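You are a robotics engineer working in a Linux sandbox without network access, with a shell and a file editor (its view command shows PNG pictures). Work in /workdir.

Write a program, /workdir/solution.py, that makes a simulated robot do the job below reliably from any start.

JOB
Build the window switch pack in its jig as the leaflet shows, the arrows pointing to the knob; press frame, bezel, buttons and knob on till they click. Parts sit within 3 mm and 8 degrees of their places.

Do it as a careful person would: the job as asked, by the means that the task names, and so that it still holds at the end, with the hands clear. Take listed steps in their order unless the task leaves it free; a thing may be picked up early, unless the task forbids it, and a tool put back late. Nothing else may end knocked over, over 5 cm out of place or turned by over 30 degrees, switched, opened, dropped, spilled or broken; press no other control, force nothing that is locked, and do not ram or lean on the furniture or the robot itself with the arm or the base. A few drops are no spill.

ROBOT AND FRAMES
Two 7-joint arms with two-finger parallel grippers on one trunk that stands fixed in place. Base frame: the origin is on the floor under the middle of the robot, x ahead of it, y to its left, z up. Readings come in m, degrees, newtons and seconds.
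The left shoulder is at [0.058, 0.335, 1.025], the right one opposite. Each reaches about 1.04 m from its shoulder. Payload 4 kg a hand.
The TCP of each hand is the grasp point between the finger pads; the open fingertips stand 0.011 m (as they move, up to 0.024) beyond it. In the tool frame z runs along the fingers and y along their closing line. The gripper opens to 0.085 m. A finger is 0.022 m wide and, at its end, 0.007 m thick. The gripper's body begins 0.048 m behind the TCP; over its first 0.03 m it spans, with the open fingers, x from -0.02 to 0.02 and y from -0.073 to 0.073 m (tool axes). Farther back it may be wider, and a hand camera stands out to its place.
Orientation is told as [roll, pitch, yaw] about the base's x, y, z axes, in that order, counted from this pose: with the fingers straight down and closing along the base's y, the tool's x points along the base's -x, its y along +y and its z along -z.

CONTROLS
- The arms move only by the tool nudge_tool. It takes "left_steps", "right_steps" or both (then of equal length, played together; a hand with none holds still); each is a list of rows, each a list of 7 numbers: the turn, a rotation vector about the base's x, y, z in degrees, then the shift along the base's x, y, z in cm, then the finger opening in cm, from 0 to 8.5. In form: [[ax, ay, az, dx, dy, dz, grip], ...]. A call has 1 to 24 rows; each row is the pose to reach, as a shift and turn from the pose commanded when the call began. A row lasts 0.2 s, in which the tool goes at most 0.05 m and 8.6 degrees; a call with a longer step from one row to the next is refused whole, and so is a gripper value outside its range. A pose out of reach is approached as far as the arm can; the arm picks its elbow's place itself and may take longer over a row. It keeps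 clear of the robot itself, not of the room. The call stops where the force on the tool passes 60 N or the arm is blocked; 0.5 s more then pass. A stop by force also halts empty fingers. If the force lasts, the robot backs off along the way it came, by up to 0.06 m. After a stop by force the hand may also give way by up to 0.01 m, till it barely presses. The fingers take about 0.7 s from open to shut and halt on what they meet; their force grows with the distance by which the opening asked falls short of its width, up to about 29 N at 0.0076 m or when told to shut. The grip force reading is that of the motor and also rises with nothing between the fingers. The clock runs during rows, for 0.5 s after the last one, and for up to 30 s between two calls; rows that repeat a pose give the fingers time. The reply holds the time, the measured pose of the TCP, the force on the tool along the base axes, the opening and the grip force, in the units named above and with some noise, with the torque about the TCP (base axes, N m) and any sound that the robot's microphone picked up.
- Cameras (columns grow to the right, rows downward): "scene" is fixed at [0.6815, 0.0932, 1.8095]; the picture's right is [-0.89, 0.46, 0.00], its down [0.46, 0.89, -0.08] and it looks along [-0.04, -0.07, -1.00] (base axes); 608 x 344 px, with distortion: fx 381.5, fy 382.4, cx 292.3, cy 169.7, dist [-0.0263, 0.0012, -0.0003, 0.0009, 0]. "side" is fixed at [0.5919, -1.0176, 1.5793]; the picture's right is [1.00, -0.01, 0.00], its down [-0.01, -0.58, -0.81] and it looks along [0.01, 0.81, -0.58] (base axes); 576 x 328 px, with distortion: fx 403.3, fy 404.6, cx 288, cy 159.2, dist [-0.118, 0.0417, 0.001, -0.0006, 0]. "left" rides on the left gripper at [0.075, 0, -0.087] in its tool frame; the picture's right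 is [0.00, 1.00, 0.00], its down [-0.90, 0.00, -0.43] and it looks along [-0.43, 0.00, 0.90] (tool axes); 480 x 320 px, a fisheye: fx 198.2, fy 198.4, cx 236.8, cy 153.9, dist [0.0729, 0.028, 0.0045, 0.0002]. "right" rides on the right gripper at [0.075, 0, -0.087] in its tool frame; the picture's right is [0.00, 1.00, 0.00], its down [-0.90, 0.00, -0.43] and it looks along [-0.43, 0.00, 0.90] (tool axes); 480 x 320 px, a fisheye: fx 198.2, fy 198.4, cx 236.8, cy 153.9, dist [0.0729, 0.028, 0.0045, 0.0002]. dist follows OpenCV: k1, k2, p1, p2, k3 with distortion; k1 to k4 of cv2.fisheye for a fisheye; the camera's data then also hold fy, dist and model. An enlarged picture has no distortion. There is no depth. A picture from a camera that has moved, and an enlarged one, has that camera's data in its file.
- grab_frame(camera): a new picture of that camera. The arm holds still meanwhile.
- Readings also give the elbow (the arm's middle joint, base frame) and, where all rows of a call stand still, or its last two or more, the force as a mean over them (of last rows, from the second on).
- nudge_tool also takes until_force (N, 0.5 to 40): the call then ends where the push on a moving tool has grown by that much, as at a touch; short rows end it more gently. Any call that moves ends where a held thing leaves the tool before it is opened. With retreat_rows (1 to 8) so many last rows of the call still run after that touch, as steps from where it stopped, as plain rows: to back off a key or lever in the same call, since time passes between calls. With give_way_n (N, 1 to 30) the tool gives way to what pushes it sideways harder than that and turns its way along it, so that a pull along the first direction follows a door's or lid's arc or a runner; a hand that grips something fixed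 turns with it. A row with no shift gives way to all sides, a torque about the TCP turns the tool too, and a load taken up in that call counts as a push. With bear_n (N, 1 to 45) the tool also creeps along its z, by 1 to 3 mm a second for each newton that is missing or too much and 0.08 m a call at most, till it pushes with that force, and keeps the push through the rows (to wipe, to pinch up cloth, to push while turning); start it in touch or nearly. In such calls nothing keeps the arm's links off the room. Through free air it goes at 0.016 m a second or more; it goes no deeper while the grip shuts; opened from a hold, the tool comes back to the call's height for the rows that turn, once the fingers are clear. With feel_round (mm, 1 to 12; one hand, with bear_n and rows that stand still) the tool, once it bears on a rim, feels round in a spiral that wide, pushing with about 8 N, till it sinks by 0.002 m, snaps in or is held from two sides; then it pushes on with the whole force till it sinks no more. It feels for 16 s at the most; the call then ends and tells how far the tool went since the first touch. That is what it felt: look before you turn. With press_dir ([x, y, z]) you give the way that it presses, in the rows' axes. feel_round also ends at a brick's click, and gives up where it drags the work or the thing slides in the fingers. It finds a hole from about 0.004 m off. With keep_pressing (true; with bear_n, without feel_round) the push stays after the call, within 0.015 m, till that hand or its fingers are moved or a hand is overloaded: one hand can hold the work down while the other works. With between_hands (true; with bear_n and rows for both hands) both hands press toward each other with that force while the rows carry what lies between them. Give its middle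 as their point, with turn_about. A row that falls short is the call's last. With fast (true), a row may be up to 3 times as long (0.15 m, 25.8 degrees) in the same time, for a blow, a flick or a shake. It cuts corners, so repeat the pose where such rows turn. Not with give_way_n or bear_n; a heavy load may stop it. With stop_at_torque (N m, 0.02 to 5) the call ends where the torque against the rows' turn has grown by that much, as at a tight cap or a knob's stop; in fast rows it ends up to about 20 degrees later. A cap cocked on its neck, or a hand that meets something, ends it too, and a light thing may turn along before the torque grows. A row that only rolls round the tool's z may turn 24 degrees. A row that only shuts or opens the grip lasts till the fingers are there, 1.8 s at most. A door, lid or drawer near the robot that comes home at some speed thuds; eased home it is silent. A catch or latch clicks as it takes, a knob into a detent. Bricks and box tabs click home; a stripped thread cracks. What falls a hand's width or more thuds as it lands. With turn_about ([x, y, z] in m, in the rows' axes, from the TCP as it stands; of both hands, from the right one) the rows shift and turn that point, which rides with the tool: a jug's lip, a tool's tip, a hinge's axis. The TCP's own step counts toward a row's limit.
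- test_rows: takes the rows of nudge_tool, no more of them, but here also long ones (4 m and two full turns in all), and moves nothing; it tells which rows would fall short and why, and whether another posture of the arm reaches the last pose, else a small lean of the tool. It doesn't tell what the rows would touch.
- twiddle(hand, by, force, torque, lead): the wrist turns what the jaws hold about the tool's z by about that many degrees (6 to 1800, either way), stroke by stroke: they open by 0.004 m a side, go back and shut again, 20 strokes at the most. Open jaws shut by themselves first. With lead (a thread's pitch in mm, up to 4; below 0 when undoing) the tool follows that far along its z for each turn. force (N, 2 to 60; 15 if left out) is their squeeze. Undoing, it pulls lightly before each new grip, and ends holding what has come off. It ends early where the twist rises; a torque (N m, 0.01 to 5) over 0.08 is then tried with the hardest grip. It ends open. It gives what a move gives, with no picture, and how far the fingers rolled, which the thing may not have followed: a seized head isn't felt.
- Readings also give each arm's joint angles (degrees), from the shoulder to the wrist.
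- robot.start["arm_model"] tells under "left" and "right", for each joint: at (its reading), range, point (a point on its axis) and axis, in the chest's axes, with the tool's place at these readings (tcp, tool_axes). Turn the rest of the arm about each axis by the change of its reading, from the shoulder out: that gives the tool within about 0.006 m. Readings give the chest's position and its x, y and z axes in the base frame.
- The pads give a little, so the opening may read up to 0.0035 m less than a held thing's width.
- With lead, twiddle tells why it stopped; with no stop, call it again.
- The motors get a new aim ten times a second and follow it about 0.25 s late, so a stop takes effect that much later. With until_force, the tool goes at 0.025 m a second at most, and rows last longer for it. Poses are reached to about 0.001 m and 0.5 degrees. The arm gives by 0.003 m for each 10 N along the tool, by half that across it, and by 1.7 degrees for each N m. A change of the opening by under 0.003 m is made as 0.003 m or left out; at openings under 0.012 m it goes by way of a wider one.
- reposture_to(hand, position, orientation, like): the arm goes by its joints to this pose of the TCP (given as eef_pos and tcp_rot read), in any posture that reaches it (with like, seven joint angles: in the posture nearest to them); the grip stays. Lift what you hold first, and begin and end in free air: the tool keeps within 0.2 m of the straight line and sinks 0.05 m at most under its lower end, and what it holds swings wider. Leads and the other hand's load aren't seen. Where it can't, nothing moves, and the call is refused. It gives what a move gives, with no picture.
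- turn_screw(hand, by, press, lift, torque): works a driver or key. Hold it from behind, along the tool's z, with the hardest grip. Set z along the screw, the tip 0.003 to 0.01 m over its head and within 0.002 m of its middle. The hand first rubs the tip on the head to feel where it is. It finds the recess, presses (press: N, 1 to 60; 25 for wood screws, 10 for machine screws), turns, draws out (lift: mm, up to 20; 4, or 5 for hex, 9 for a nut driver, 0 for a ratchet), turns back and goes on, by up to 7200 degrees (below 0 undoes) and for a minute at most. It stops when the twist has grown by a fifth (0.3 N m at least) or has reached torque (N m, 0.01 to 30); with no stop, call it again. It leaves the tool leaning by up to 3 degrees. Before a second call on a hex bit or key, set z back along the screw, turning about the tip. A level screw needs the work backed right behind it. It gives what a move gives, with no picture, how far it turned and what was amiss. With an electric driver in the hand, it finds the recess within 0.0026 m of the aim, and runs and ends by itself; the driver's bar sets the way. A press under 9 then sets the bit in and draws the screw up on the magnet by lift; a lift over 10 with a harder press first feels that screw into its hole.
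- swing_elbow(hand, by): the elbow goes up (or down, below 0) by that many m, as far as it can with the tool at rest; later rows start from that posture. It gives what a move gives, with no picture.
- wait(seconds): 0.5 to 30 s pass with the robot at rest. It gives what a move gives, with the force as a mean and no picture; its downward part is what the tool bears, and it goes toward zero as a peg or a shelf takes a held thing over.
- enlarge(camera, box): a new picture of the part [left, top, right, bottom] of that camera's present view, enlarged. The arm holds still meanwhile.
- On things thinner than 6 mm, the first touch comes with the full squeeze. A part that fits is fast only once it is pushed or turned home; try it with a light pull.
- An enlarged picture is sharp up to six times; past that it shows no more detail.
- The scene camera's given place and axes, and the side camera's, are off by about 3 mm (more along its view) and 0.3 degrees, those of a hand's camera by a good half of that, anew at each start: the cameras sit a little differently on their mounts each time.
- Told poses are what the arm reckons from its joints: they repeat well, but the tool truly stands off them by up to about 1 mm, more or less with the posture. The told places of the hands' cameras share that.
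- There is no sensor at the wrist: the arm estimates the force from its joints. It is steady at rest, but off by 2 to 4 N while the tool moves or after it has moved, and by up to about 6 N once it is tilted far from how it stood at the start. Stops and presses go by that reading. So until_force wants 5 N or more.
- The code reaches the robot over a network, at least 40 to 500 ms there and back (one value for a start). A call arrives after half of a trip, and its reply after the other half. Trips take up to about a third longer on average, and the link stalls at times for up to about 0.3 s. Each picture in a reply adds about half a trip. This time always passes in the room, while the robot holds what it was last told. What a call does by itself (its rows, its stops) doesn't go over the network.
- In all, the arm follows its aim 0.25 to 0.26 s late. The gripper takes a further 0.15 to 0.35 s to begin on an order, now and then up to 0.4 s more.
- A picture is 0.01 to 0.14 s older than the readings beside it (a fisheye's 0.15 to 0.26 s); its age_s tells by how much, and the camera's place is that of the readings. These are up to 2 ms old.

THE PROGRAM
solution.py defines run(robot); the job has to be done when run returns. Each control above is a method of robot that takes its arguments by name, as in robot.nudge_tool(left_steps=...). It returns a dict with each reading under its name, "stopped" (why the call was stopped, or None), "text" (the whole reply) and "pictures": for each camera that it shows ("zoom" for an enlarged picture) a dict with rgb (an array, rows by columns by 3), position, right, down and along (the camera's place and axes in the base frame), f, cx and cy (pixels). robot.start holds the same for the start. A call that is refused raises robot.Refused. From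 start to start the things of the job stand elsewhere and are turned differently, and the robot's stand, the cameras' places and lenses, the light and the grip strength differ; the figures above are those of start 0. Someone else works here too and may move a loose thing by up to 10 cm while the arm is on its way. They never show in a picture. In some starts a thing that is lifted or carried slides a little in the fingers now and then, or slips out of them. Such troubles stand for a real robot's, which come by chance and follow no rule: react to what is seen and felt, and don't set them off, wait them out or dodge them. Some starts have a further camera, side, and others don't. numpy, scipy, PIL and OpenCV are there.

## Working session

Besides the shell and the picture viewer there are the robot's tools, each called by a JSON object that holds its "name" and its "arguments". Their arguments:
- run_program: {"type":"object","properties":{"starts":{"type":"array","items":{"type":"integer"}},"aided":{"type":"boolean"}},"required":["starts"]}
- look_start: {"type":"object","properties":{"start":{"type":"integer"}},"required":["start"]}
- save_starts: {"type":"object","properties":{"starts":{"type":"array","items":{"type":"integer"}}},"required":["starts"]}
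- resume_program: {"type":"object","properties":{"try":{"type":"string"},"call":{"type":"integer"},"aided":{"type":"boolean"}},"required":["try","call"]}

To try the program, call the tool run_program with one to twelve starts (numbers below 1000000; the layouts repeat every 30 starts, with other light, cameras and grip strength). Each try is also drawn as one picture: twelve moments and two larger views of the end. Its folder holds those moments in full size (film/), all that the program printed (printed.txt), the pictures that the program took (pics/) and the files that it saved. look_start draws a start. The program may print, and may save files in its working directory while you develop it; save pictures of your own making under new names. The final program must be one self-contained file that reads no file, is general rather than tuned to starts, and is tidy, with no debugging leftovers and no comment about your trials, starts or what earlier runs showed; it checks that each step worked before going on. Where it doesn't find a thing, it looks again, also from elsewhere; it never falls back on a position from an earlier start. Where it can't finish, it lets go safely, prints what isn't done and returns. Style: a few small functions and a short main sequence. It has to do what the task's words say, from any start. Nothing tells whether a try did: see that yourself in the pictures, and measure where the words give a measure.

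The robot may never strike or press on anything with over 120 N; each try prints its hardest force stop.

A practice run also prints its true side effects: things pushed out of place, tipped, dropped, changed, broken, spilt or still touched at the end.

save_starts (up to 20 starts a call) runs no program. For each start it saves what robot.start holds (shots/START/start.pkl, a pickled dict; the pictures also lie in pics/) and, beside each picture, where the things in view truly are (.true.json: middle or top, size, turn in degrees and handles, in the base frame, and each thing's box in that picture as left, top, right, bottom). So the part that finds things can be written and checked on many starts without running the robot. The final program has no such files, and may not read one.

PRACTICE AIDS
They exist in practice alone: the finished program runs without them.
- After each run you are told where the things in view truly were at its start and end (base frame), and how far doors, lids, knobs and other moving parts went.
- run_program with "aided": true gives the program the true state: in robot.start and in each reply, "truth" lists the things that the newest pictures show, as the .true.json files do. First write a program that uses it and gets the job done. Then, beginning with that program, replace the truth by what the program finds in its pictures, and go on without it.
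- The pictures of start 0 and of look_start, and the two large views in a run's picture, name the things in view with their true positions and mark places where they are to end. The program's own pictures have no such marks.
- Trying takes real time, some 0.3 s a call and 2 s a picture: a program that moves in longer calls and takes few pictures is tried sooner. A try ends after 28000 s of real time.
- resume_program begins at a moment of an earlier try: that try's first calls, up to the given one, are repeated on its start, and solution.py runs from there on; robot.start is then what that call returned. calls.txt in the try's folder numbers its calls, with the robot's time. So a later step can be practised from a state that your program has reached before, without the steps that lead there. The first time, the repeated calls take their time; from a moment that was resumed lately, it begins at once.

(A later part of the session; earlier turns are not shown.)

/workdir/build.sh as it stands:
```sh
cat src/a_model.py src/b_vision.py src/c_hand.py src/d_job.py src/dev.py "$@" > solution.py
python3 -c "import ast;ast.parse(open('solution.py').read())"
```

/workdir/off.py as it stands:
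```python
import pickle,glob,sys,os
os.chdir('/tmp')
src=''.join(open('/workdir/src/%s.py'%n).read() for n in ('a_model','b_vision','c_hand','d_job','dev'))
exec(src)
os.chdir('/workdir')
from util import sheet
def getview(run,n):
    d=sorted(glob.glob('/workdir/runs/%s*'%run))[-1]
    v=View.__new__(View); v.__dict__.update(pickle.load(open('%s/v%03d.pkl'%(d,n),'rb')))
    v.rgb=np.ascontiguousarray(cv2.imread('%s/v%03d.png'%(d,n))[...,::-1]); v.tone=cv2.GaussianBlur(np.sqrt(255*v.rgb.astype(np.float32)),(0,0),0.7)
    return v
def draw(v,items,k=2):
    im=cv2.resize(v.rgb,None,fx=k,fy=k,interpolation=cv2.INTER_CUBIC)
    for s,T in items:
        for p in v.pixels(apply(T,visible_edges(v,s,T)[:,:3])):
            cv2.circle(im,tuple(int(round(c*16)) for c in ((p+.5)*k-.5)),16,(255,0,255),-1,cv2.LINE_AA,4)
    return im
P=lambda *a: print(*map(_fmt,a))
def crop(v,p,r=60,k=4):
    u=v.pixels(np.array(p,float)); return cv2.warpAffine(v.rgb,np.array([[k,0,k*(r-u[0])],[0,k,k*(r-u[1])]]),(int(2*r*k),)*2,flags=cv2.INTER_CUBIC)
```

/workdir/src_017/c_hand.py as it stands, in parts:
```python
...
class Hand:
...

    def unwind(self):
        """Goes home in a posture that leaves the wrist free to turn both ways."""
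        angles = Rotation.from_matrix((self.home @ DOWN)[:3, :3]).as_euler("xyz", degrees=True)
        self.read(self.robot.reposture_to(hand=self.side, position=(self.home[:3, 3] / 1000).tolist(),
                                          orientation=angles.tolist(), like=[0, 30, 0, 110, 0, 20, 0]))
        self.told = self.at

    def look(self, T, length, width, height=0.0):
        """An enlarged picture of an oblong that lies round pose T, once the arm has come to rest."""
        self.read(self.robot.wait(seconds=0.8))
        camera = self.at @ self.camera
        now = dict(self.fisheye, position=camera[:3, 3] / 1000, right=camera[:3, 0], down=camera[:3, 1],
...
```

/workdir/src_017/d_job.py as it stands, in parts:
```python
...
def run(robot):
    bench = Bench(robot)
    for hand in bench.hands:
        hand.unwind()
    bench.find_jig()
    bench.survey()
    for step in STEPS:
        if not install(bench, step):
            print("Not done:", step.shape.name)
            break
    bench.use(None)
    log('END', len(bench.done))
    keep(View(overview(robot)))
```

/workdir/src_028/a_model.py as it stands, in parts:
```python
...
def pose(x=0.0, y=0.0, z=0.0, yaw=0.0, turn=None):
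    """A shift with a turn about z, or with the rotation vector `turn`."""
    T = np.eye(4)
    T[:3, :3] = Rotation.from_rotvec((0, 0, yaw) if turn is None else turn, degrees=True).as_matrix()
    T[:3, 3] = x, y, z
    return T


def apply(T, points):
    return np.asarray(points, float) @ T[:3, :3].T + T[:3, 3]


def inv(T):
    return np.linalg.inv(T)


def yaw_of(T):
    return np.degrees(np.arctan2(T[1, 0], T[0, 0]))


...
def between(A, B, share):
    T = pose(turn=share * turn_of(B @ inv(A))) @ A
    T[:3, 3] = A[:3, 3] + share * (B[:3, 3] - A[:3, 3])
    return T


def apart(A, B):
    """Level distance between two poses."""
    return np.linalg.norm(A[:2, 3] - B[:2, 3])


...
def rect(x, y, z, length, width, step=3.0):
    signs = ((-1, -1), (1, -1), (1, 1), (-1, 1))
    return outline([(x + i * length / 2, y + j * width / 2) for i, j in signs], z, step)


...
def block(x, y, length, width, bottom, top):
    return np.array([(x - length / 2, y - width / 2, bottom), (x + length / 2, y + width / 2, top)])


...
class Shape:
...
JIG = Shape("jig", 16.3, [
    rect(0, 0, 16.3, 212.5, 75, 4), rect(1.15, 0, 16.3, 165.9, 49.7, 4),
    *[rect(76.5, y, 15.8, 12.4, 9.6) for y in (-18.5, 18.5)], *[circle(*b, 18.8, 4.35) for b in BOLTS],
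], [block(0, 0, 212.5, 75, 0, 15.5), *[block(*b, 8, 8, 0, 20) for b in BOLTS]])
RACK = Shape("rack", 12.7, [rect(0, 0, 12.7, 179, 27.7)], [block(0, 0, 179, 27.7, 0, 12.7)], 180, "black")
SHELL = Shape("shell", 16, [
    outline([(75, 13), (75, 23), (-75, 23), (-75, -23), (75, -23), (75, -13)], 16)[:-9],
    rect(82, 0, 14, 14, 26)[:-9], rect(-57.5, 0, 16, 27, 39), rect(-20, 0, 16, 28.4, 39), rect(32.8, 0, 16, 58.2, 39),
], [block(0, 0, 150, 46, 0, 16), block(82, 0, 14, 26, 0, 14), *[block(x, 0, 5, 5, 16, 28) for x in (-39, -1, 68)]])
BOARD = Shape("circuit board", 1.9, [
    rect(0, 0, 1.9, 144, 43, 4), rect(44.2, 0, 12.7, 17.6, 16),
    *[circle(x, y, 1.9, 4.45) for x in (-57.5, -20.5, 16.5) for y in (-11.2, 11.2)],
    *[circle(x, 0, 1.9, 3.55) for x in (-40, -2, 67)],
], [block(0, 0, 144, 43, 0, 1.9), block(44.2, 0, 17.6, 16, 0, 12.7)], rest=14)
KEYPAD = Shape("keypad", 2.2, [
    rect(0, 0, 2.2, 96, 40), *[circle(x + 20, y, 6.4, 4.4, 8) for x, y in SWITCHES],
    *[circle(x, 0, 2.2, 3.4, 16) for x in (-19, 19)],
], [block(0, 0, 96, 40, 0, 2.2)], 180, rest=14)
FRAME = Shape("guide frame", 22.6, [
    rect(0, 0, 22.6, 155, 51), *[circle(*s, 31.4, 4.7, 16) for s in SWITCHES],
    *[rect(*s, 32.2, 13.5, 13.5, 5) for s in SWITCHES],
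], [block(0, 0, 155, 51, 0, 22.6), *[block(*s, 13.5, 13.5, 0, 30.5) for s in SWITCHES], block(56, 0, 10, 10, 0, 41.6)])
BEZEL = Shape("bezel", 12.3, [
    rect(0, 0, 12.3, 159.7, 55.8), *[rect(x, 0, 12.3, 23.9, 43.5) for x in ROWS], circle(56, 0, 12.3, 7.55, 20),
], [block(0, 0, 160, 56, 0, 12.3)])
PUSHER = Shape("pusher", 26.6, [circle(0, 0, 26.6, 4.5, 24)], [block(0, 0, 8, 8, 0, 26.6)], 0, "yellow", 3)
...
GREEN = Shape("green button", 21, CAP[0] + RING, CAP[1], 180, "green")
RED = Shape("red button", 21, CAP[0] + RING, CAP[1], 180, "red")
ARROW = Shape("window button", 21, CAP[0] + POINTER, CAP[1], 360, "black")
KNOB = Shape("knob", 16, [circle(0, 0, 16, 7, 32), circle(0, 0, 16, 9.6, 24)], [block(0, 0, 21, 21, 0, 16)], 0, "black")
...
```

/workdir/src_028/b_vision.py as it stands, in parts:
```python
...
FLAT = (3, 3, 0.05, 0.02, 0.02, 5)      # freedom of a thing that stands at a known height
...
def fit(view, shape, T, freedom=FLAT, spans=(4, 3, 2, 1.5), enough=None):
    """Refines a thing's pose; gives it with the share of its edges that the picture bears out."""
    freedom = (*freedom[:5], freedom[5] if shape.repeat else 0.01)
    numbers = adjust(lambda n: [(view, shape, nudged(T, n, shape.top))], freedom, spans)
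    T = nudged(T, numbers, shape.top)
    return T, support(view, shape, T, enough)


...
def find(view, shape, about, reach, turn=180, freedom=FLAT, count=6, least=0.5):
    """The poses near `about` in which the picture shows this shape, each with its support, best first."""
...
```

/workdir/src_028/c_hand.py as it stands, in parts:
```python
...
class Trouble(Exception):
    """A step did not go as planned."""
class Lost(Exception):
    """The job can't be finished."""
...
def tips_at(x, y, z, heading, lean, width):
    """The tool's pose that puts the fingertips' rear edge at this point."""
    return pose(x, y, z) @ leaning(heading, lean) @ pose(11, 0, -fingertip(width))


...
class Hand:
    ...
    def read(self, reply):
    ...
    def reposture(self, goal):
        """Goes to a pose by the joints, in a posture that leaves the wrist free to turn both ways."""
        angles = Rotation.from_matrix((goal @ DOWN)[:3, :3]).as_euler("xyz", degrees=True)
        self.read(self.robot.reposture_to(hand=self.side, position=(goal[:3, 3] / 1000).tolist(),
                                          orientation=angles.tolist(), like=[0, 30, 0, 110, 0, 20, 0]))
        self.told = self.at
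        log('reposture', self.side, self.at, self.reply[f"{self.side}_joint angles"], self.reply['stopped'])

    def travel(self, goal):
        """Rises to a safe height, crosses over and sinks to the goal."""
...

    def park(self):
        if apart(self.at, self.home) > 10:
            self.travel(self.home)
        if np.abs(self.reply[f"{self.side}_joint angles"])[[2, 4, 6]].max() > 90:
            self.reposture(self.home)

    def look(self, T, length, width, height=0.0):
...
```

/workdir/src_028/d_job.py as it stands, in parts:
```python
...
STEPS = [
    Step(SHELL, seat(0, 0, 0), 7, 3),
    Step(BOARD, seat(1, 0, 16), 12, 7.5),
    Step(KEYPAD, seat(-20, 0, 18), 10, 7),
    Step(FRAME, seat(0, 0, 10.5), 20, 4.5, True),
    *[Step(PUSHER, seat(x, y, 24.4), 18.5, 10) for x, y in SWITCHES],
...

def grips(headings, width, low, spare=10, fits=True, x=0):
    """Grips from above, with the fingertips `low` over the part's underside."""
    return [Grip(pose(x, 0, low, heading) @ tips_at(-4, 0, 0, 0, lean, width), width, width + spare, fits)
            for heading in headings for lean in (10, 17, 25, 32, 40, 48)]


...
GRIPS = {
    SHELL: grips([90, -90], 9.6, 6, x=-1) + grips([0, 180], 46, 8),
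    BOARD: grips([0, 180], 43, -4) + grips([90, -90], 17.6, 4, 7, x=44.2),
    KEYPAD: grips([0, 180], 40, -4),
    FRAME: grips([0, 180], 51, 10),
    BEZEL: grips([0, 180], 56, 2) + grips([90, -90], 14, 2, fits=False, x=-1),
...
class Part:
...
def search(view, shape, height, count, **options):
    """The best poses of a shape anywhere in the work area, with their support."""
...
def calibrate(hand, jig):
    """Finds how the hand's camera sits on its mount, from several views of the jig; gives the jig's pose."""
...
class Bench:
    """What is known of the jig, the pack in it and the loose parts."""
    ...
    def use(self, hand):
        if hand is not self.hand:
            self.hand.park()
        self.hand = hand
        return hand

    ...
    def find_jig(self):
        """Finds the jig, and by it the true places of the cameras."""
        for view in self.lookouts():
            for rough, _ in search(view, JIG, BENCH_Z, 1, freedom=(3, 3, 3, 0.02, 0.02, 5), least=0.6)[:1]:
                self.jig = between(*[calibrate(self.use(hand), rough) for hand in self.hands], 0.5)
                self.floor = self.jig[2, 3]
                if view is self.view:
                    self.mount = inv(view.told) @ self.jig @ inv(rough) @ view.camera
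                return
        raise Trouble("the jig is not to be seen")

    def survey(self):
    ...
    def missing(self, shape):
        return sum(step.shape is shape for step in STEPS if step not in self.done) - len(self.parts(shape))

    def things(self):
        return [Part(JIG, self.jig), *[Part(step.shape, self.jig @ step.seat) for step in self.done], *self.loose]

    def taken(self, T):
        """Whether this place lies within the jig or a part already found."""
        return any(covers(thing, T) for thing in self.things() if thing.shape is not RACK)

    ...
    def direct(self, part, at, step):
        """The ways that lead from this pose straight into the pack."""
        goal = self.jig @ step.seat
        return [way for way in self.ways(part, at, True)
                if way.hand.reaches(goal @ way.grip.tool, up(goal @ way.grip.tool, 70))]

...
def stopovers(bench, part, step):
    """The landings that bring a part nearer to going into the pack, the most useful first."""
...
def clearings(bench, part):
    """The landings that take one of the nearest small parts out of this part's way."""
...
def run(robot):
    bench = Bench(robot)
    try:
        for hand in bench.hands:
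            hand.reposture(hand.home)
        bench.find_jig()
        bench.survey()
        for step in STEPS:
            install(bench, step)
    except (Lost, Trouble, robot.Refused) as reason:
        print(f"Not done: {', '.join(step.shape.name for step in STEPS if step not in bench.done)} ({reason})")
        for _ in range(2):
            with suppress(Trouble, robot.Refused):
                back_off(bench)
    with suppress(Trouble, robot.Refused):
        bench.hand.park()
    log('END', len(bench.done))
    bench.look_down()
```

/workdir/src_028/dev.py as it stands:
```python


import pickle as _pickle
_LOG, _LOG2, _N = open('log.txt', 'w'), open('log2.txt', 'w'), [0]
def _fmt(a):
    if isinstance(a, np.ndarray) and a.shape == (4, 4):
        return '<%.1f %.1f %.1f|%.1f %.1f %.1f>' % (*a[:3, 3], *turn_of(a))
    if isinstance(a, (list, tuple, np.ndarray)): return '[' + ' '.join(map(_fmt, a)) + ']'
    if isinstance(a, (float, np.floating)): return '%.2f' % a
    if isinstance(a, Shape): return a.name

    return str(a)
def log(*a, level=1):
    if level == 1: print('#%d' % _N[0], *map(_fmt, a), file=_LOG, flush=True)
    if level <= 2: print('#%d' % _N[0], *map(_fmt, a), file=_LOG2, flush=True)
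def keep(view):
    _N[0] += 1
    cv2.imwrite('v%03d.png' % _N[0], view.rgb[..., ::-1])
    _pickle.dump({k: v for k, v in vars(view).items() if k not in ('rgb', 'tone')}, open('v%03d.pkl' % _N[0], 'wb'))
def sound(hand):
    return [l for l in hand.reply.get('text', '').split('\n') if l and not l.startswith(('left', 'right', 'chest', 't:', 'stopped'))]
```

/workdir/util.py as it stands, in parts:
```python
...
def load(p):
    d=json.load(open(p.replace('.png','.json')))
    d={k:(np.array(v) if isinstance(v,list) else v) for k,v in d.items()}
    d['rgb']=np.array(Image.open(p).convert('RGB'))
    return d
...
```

```bash
cd /workdir && cat > t14.py <<'E'
# mixed layouts + one displaced part: does the planner always have a way?
exec(open('/workdir/off.py').read())
import time,types,json
N={'black base shell':(SHELL,7),'green circuit board':(BOARD,0),'grey keypad':(KEYPAD,0),'yellow pusher':(PUSHER,0),'white guide frame':(FRAME,0),'silver bezel':(BEZEL,0),'red lock button':(RED,0),'green unlock button':(GREEN,0),'black window button':(ARROW,0),'round mirror knob':(KNOB,0),'pusher holder':(RACK,0)}
def layout(s):
    L=[]
    for f in glob.glob('shots/%d/pics/*.true.json'%s)+glob.glob('shots/%d/pics/*.true.json'%(s+300)):
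        for t in json.load(open(f))['things']:
            if t['name'] in N:
                sh,dx=N[t['name']]; T=pose(1e3*t['centre'][0],1e3*t['centre'][1],720+sh.rest,t['yaw'])@pose(-dx)
                if all(apart(T,p.at)>3 or p.shape is not sh for p in L): L.append(Part(sh,T))
    return L
LL=[layout(s) for s in range(30)]
JP=Part(JIG,pose(715,40,720,-90))
def rim(p): h=p.shape.solids[0][1,:2]; return apply(p.at,rect(7 if p.shape is SHELL else 0,0,0,2*h[0]+(14 if p.shape is SHELL else 0),2*h[1],3)[:,:3])
def dist(a,b):
    if apart(a.at,b.at)>220: return 99
    return min(np.linalg.norm(np.maximum(abs(apply(inv(y.at),rim(x))[:,:2])-y.shape.solids[0][1,:2],0),axis=1).min() for x,y in ((a,b),(b,a)))
group=lambda p: {BOARD:'s',KEYPAD:'s',PUSHER:'r',RACK:'r'}.get(p.shape,id(p))
if __name__=='__main__':
  if sys.argv[1]=='gaps':
    P(sorted(round(min(dist(a,b) for a in L+[JP] for b in L if group(a)!=group(b))) for L in LL))
    for sh in (SHELL,BOARD,FRAME,BEZEL,KNOB,GREEN,ARROW,RACK):
        A=np.array([[*p.at[:2,3],yaw_of(p.at)] for L in LL for p in L if p.shape is sh]); P(sh,len(A),A.min(0).round(),A.max(0).round())
    sys.exit()
  rng=np.random.default_rng(int(sys.argv[1])); MOVE=float(sys.argv[2]); t0=time.time(); n=0
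  robot=types.SimpleNamespace(start=pickle.load(open('shots/1/start.pkl','rb')))
  while time.time()-t0<float(sys.argv[3]):
    b=Bench(robot); b.jig=JP.at; ok=True
    for shapes in ([BOARD,KEYPAD],[SHELL],[RACK,PUSHER],[FRAME],[BEZEL],[RED],[GREEN],[ARROW],[ARROW],[ARROW],[ARROW],[KNOB]):
        for k in range(200):
            g=[p for p in LL[rng.integers(30)] if p.shape in shapes]
            if not g or (RACK in shapes and len(g)!=7): continue
            if len(shapes)==1: g=[g[rng.integers(len(g))]]
            c=g[0].at; D=c@pose(*rng.normal(0,8,2),0,rng.normal(0,4))@inv(c); g=[Part(p.shape,D@p.at) for p in g]
            if all(dist(p,o)>8 for p in g for o in b.loose+[JP]): b.loose+=g; break
        else: ok=False
    if not ok: continue
    def free(part):
        half=np.array([22,22]) if part.shape.small else part.shape.solids[0][1,:2]
        grid=np.stack(np.meshgrid(*[np.arange(-h-20,h+20,3) for h in half],[0]),-1).reshape(-1,3)
        grid=grid[np.all(abs(grid[:,:2])<half+8,1)|(np.linalg.norm(grid,axis=1)<half[1]+18)]
        pitch,turns=(20,[0]) if part.shape.small else (10,[0,-20,20])
        for T in sorted([pose(x,y,720,-90+t) for x,y,t in product(range(560,740,pitch),range(-240,330,pitch),turns)],key=lambda T:apart(T,part.at)):
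            g=apply(T,grid)
            if not any(np.all(abs(apply(inv(th.at),g)[:,:2])<th.shape.solids[0][1,:2],1).any() for th in b.things()+[stand]) and g[:,1].min()>-305: yield T
    stand=Part(Shape('stand',5,[rect(0,0,0,9,9)],[block(0,0,155,125,0,5)]),between(b.loose[0].at,b.loose[1].at,.5))
    b.free_spots=free; out=[]; n+=1
    for step in STEPS:
        parts=b.parts(step.shape)
        if MOVE and step.shape not in (PUSHER,BOARD,KEYPAD):
            p=parts[0]; parts=[p]
            for k in range(50):
                a=rng.uniform(0,6.3); r=rng.uniform(40,100); q=Part(p.shape,pose(r*np.cos(a),r*np.sin(a))@p.at@pose(yaw=rng.normal(0,10)))
                if all(dist(q,o)>5 for o in b.things()+[stand] if o is not p) and rim(q)[:,0].min()>515 and rim(q)[:,0].max()<915: p.at=q.at; break
        for k in range(4):
            ways=[w for p in parts for w in b.direct(p,p.at,step)]
            if ways: b.loose.remove(min(ways,key=lambda w:w.cost).part); break
            r=next(chain(stopovers(b,parts[0],step),clearings(b,parts[0])),None)
            if r is None: out.append('%s %s ways %d'%(step.shape.name[:6],_fmt(parts[0].at),len(b.ways(parts[0],parts[0].at)))); b.loose.remove(parts[0]); break
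            r[0].part.at=r[1]
        else: out.append('LOOP '+step.shape.name); b.loose.remove(parts[0])
        b.done.append(step)
    if out: print(n,*out,flush=True)
  print('layouts',n)
E
python3 t14.py gaps; (OMP_NUM_THREADS=1 python3 t14.py 1 0 400 > /tmp/a1.txt 2>&1 &  OMP_NUM_THREADS=1 python3 t14.py 2 1 400 > /tmp/a2.txt 2>&1; wait); echo plain; tail -20 /tmp/a1.txt | cut -c1-170; echo moved; tail -30 /tmp/a2.txt | cut -c1-170
```

```text
[0 1 1 1 2 2 2 3 5 5 5 5 6 6 7 7 8 9 10 13 13 13 16 17 19 21 21 23 29 33]
shell 30 [804.00 142.00 -107.00] [864.00 308.00 -70.00]
circuit board 30 [722.00 222.00 -105.00] [755.00 303.00 -77.00]
guide frame 30 [674.00 -223.00 -109.00] [714.00 -147.00 -72.00]
bezel 30 [779.00 -198.00 -110.00] [869.00 -83.00 -64.00]
knob 4 [558.00 -290.00 -110.00] [637.00 -253.00 -54.00]
green button 30 [529.00 -258.00 -135.00] [724.00 -80.00 -57.00]
window button 96 [547.00 -121.00 -127.00] [723.00 152.00 -48.00]
rack 2 [558.00 216.00 -78.00] [576.00 217.00 -70.00]
plain
70 guide  <697.7 -174.5 720.0|0.0 0.0 -74.6> ways 0
layouts 84
moved
9 guide  <774.8 -218.8 720.0|0.0 0.0 -77.5> ways 0
42 guide  <774.6 -163.2 720.0|-0.0 -0.0 -90.8> ways 0
56 guide  <781.8 -245.4 720.0|0.0 0.0 -84.6> ways 0
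70 guide  <772.5 -239.1 720.0|0.0 0.0 -79.7> ways 0
86 guide  <770.4 -242.3 720.0|0.0 0.0 -87.2> ways 0
layouts 90
```

```bash
cd /workdir && grep -hoE "TROUBLE (the .* is no longer|the fingers don't get down beside the .*|the jaws don't hold.*)" runs/0{16,17,23,25,26,28,29}*/log.txt | sort | uniq -c | sort -rn | head -20
python3 - <<'E'
def sub(f,a,b):
    s=open(f).read(); assert s.count(a)==1,(f,a,s.count(a)); open(f,'w').write(s.replace(a,b))
J='src/d_job.py'
sub(J,"def grips(headings, width, low, spare=10, fits=True, x=0):","def grips(headings, width, low, spare=10, fits=True, x=0, back=4):")
sub(J,"tips_at(-4, 0, 0, 0, lean, width)","tips_at(-back, 0, 0, 0, lean, width)")
sub(J,"    FRAME: grips([0, 180], 51, 10),","    FRAME: grips([0, 180], 51, 10) + grips([90, -90], 13.5, 24, x=-20, back=13),")
E
cat > src/h_frame.py <<'E'
GRIPS[FRAME] = GRIPS[FRAME][12:]
STEPS[:] = STEPS[:4]
_missing = Bench.missing
Bench.missing = lambda self, shape: max(0, _missing(self, shape))
_survey = Bench.survey
def _survey2(self):
    _survey(self)
    for shape, n in ((PUSHER, 6), (GREEN, 1), (RED, 1), (ARROW, 4), (KNOB, 1), (BEZEL, 1)):
        self.loose += [Part(shape, T) for T, _ in search(self.view, shape, self.floor + shape.rest, n, least=0.6) if not self.taken(T)][:n]
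Bench.survey = _survey2
E
sh build.sh src/h_frame.py
```

```text
      5 TROUBLE the window button is no longer
      2 TROUBLE the guide frame is no longer
      2 TROUBLE the fingers don't get down beside the guide frame
      1 TROUBLE the shell is no longer
      1 TROUBLE the jaws don't hold the window button
      1 TROUBLE the green button is no longer
      1 TROUBLE the fingers don't get down beside the shell
      1 TROUBLE the fingers don't get down beside the bezel
      1 TROUBLE the bezel is no longer
```

{"name": "run_program", "arguments": {"starts": [22,25]}}

```text
start 22: the program ran to its end; ended at 334 s after 210 calls; force stops 0; side effects: none; picture: runs/030_start22/film.png
truly, at the start (base frame, m): black base shell middle [0.832, 0.204, 0.734], turned -81.0 degrees; green circuit board middle [0.741, 0.269, 0.74], turned -85.0 degrees; grey keypad middle [0.661, 0.263, 0.737], turned -85.0 degrees; yellow pusher middle [0.552, 0.305, 0.736], turned -81.0 degrees; yellow pusher middle [0.557, 0.275, 0.736], turned -81.0 degrees; yellow pusher middle [0.562, 0.245, 0.736], turned -81.0 degrees; yellow pusher middle [0.566, 0.216, 0.736], turned -81.0 degrees; yellow pusher middle [0.571, 0.186, 0.736], turned -81.0 degrees; yellow pusher middle [0.575, 0.156, 0.736], turned -81.0 degrees; white guide frame middle [0.688, -0.182, 0.741], turned -107.0 degrees; silver bezel middle [0.829, -0.139, 0.726], turned -78.0 degrees; red lock button middle [0.545, -0.122, 0.73], turned -72.0 degrees; green unlock button middle [0.592, -0.197, 0.73], turned -108.0 degrees; black window button middle [0.619, 0.094, 0.73], turned -56.0 degrees; black window button middle [0.568, 0.052, 0.73], turned -117.0 degrees; black window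 button middle [0.605, -0.041, 0.73], turned -104.0 degrees
truly, at the end (base frame, m): black base shell middle [0.715, 0.038, 0.744], turned -90.0 degrees; green circuit board middle [0.715, 0.043, 0.752], turned -90.0 degrees; grey keypad middle [0.715, 0.065, 0.751], turned -90.0 degrees; yellow pusher middle [0.552, 0.305, 0.736], turned -81.0 degrees; yellow pusher middle [0.557, 0.275, 0.736], turned -81.0 degrees; yellow pusher middle [0.562, 0.245, 0.736], turned -81.0 degrees; yellow pusher middle [0.566, 0.216, 0.736], turned -81.0 degrees; yellow pusher middle [0.571, 0.186, 0.736], turned -81.0 degrees; yellow pusher middle [0.575, 0.156, 0.736], turned -81.0 degrees; white guide frame middle [0.715, 0.045, 0.761], turned -90.0 degrees; silver bezel middle [0.829, -0.139, 0.726], turned -78.0 degrees; red lock button middle [0.545, -0.122, 0.73], turned -72.0 degrees; green unlock button middle [0.592, -0.197, 0.73], turned -108.0 degrees; black window button middle [0.619, 0.094, 0.73], turned -56.0 degrees; black window button middle [0.568, 0.052, 0.73], turned -117.0 degrees; black window button middle [0.605, -0.041, 0.73], turned -104.0 degrees

start 25: the program ran to its end; ended at 303 s after 196 calls; force stops 0; side effects: none; picture: runs/030_start25/film.png
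truly, at the start (base frame, m): black base shell middle [0.826, 0.286, 0.734], turned -107.0 degrees; green circuit board middle [0.737, 0.267, 0.74], turned -90.0 degrees; grey keypad middle [0.657, 0.268, 0.737], turned -90.0 degrees; yellow pusher middle [0.59, 0.34, 0.736], turned -103.0 degrees; yellow pusher middle [0.583, 0.31, 0.736], turned -103.0 degrees; yellow pusher middle [0.576, 0.281, 0.736], turned -103.0 degrees; yellow pusher middle [0.569, 0.252, 0.736], turned -103.0 degrees; yellow pusher middle [0.562, 0.223, 0.736], turned -103.0 degrees; yellow pusher middle [0.556, 0.194, 0.736], turned -103.0 degrees; white guide frame middle [0.693, -0.167, 0.741], turned -84.0 degrees; silver bezel middle [0.842, -0.194, 0.726], turned -83.0 degrees; red lock button middle [0.603, -0.144, 0.73], turned -94.0 degrees; green unlock button middle [0.553, -0.159, 0.73], turned -57.0 degrees; black window button middle [0.568, -0.017, 0.73], turned -100.0 degrees; black window button middle [0.563, 0.065, 0.73], turned -103.0 degrees; black window button middle [0.658, -0.041, 0.73], turned -102.0 degrees
truly, at the end (base frame, m): black base shell middle [0.715, 0.038, 0.744], turned -90.0 degrees; green circuit board middle [0.715, 0.043, 0.752], turned -90.0 degrees; grey keypad middle [0.714, 0.065, 0.751], turned -90.0 degrees; yellow pusher middle [0.583, 0.31, 0.736], turned -103.0 degrees; yellow pusher middle [0.576, 0.281, 0.736], turned -103.0 degrees; yellow pusher middle [0.569, 0.252, 0.736], turned -103.0 degrees; yellow pusher middle [0.562, 0.223, 0.736], turned -103.0 degrees; yellow pusher middle [0.556, 0.194, 0.736], turned -103.0 degrees; white guide frame middle [0.715, 0.045, 0.761], turned -90.0 degrees; silver bezel middle [0.842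, -0.194, 0.726], turned -83.0 degrees; red lock button middle [0.603, -0.144, 0.73], turned -94.0 degrees; green unlock button middle [0.553, -0.159, 0.73], turned -57.0 degrees; black window button middle [0.568, -0.017, 0.73], turned -100.0 degrees; black window button middle [0.563, 0.065, 0.73], turned -103.0 degrees; black window button middle [0.658, -0.041, 0.73], turned -102.0 degrees; black window button middle [0.542, -0.087, 0.73], turned -116.0 degrees
```

```bash
cd /workdir && for d in $(ls -d runs/* | tail -2); do echo $d; awk '/== 3 guide/{f=1} f' $d/log.txt | sed -e 's/-0\.0\([ |>]\)/0\1/g' | cut -c1-130 | head -14; done
```

```text
runs/030_start22
#27 == 3 guide frame
#28 sight right <0.4 -0.1 -0.7|0 0.1 -0.2> 0.67
#29 locate guide frame right [[<-0.4 -1.2 0.0|0 0.0 0> 0.91] [<37.8 -1.2 0.0|0 0.0 0> 0.62]]
#29 down <680.5 -158.7 769.5|170.3 -25.7 37.8> 25.00 [-0.43 -0.24 -0.50] 540.75 [-0.90 -0.90 -1.40]
#29 grip 13.50 14.10 32.30
#30 locate guide frame right [[<0.2 0.3 0.4|-0.3 0.5 -0.1> 0.86]]
#30 put <-0.5 1.0 1.9|0.2 0.2 0> [0.10 -1.60 -0.10] True
#31 sight right <-0.4 -0.1 -0.5|0 0.0 -0.1> 0.98
#32 locate guide frame right [[<0.6 -0.2 1.7|-0.1 0.4 0> 0.90]]
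#32 heard right [heard: snap]
#32 pressed <-0.4 0.7 -1.4|0.9 0.5 0.0> [-5.10 -3.50 21.80] [-2.99 -1.79 -22.08]
#32 END 4
runs/030_start25
#27 == 3 guide frame
#28 sight right <0.4 -0.7 -0.9|0.0 0.1 0.2> 0.81
#29 locate guide frame right [[<0.8 0 0.0|0.0 0 0.2> 0.95] [<-37.3 -0.2 0.0|0.0 0.0 0.2> 0.68]]
#29 down <677.7 -148.5 770.4|-174.3 -8.6 -38.7> 25.00 [0.46 0.64 -0.65] 516.77 [-0.30 0.80 0.40]
#29 grip 13.50 14.00 31.30
#30 locate guide frame right [[<0 0.4 0.3|0.2 0.1 0.0> 0.81]]
#30 put <-0.8 0.5 1.9|0.3 0.0 -0.1> [-0.40 -1.10 0.20] True
#31 sight right <0.3 -0.7 -1.2|0 0.0 0.3> 0.96
#32 locate guide frame right [[<-0.2 0.3 1.7|0.2 -0.2 -0.2> 0.87]]
#32 heard right [heard: snap]
#32 pressed <-0.4 0.5 -1.5|0.7 0.5 0.2> [-5.10 -2.60 24.80] [-3.62 -2.83 -21.85]
#32 END 4
```

```bash
cd /workdir && python3 - <<'E'
def sub(f,a,b):
    s=open(f).read(); assert s.count(a)==1,(f,a,s.count(a)); open(f,'w').write(s.replace(a,b))
J='src/d_job.py'; H='src/c_hand.py'
sub(J,"""        return sum(step.shape is shape for step in STEPS if step not in self.done) - len(self.parts(shape))
""","""        needed = sum(step.shape is shape for step in STEPS if step not in self.done)
        return max(0, needed - len(self.parts(shape)))
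""")
sub(J,"""                self.jig = between(*[calibrate(self.use(hand), rough) for hand in self.hands], 0.5)
                self.floor = self.jig[2, 3]
                if view is self.view:
                    self.mount = inv(view.told) @ self.jig @ inv(rough) @ view.camera
                return
        raise Trouble("the jig is not to be seen")
""","""                with suppress(Trouble):
                    self.jig = between(*[calibrate(self.use(hand), rough) for hand in self.hands], 0.5)
                    self.floor = self.jig[2, 3]
                    if view is self.view:
                        self.mount = inv(view.told) @ self.jig @ inv(rough) @ view.camera
                    return
        raise Lost("the jig is not to be seen")
""")
sub(H,"""    def park(self):
        if apart(self.at, self.home) > 10:
            self.travel(self.home)
        if np.abs(self.reply[f"{self.side}_joint angles"])[[2, 4, 6]].max() > 90:
            self.reposture(self.home)
""","""    def unwind(self):
        with suppress(self.robot.Refused):
            self.reposture(self.home)

    def park(self):
        \"\"\"Takes the arm out of the scene camera's and the other arm's way.\"\"\"
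        if apart(self.at, self.home) > 10:
            self.travel(self.home)
        if np.abs(self.reply[f"{self.side}_joint angles"])[[2, 4, 6]].max() > 90:
            self.unwind()
""")
sub(J,"""            hand.reposture(hand.home)
""","""            hand.unwind()
            hand.park()
""")
E
sh build.sh; cat > t15.py <<'E'
exec(open('/workdir/off.py').read())
import re
R=[]
for d in sorted(glob.glob('runs/029*'))[:8]:
    run=os.path.basename(d); L=open(d+'/log.txt').read().split('\n')
    for i,l in enumerate(L):
        if ' locate window' in l and i+1<len(L) and ' down ' in L[i+1]:
            n=int(l.split()[0][1:]); v=getview(run,n); a=[float(x) for x in re.split('[ |]+',re.search('<(.*?)>',L[i+1])[1])]
            tool=pose(*a[:3],turn=a[3:]); c=apply(tool,(0,0,22)); f=find(v,ARROW,pose(c[0],c[1],720),14,180,FLAT,10,0.3)
            if f: T,s=f[0]; R.append((s,fit(v,ARROW,T@pose(yaw=180))[1],max(fit(v,ARROW,T@pose(yaw=y))[1] for y in (90,-90))))
R=np.array(R); P(len(R),R.min(0),R.mean(0),R.max(0))
E
python3 t15.py
```

```text
34 [0.91 0.35 0.13] [0.98 0.41 0.21] [1.00 0.51 0.33]
```

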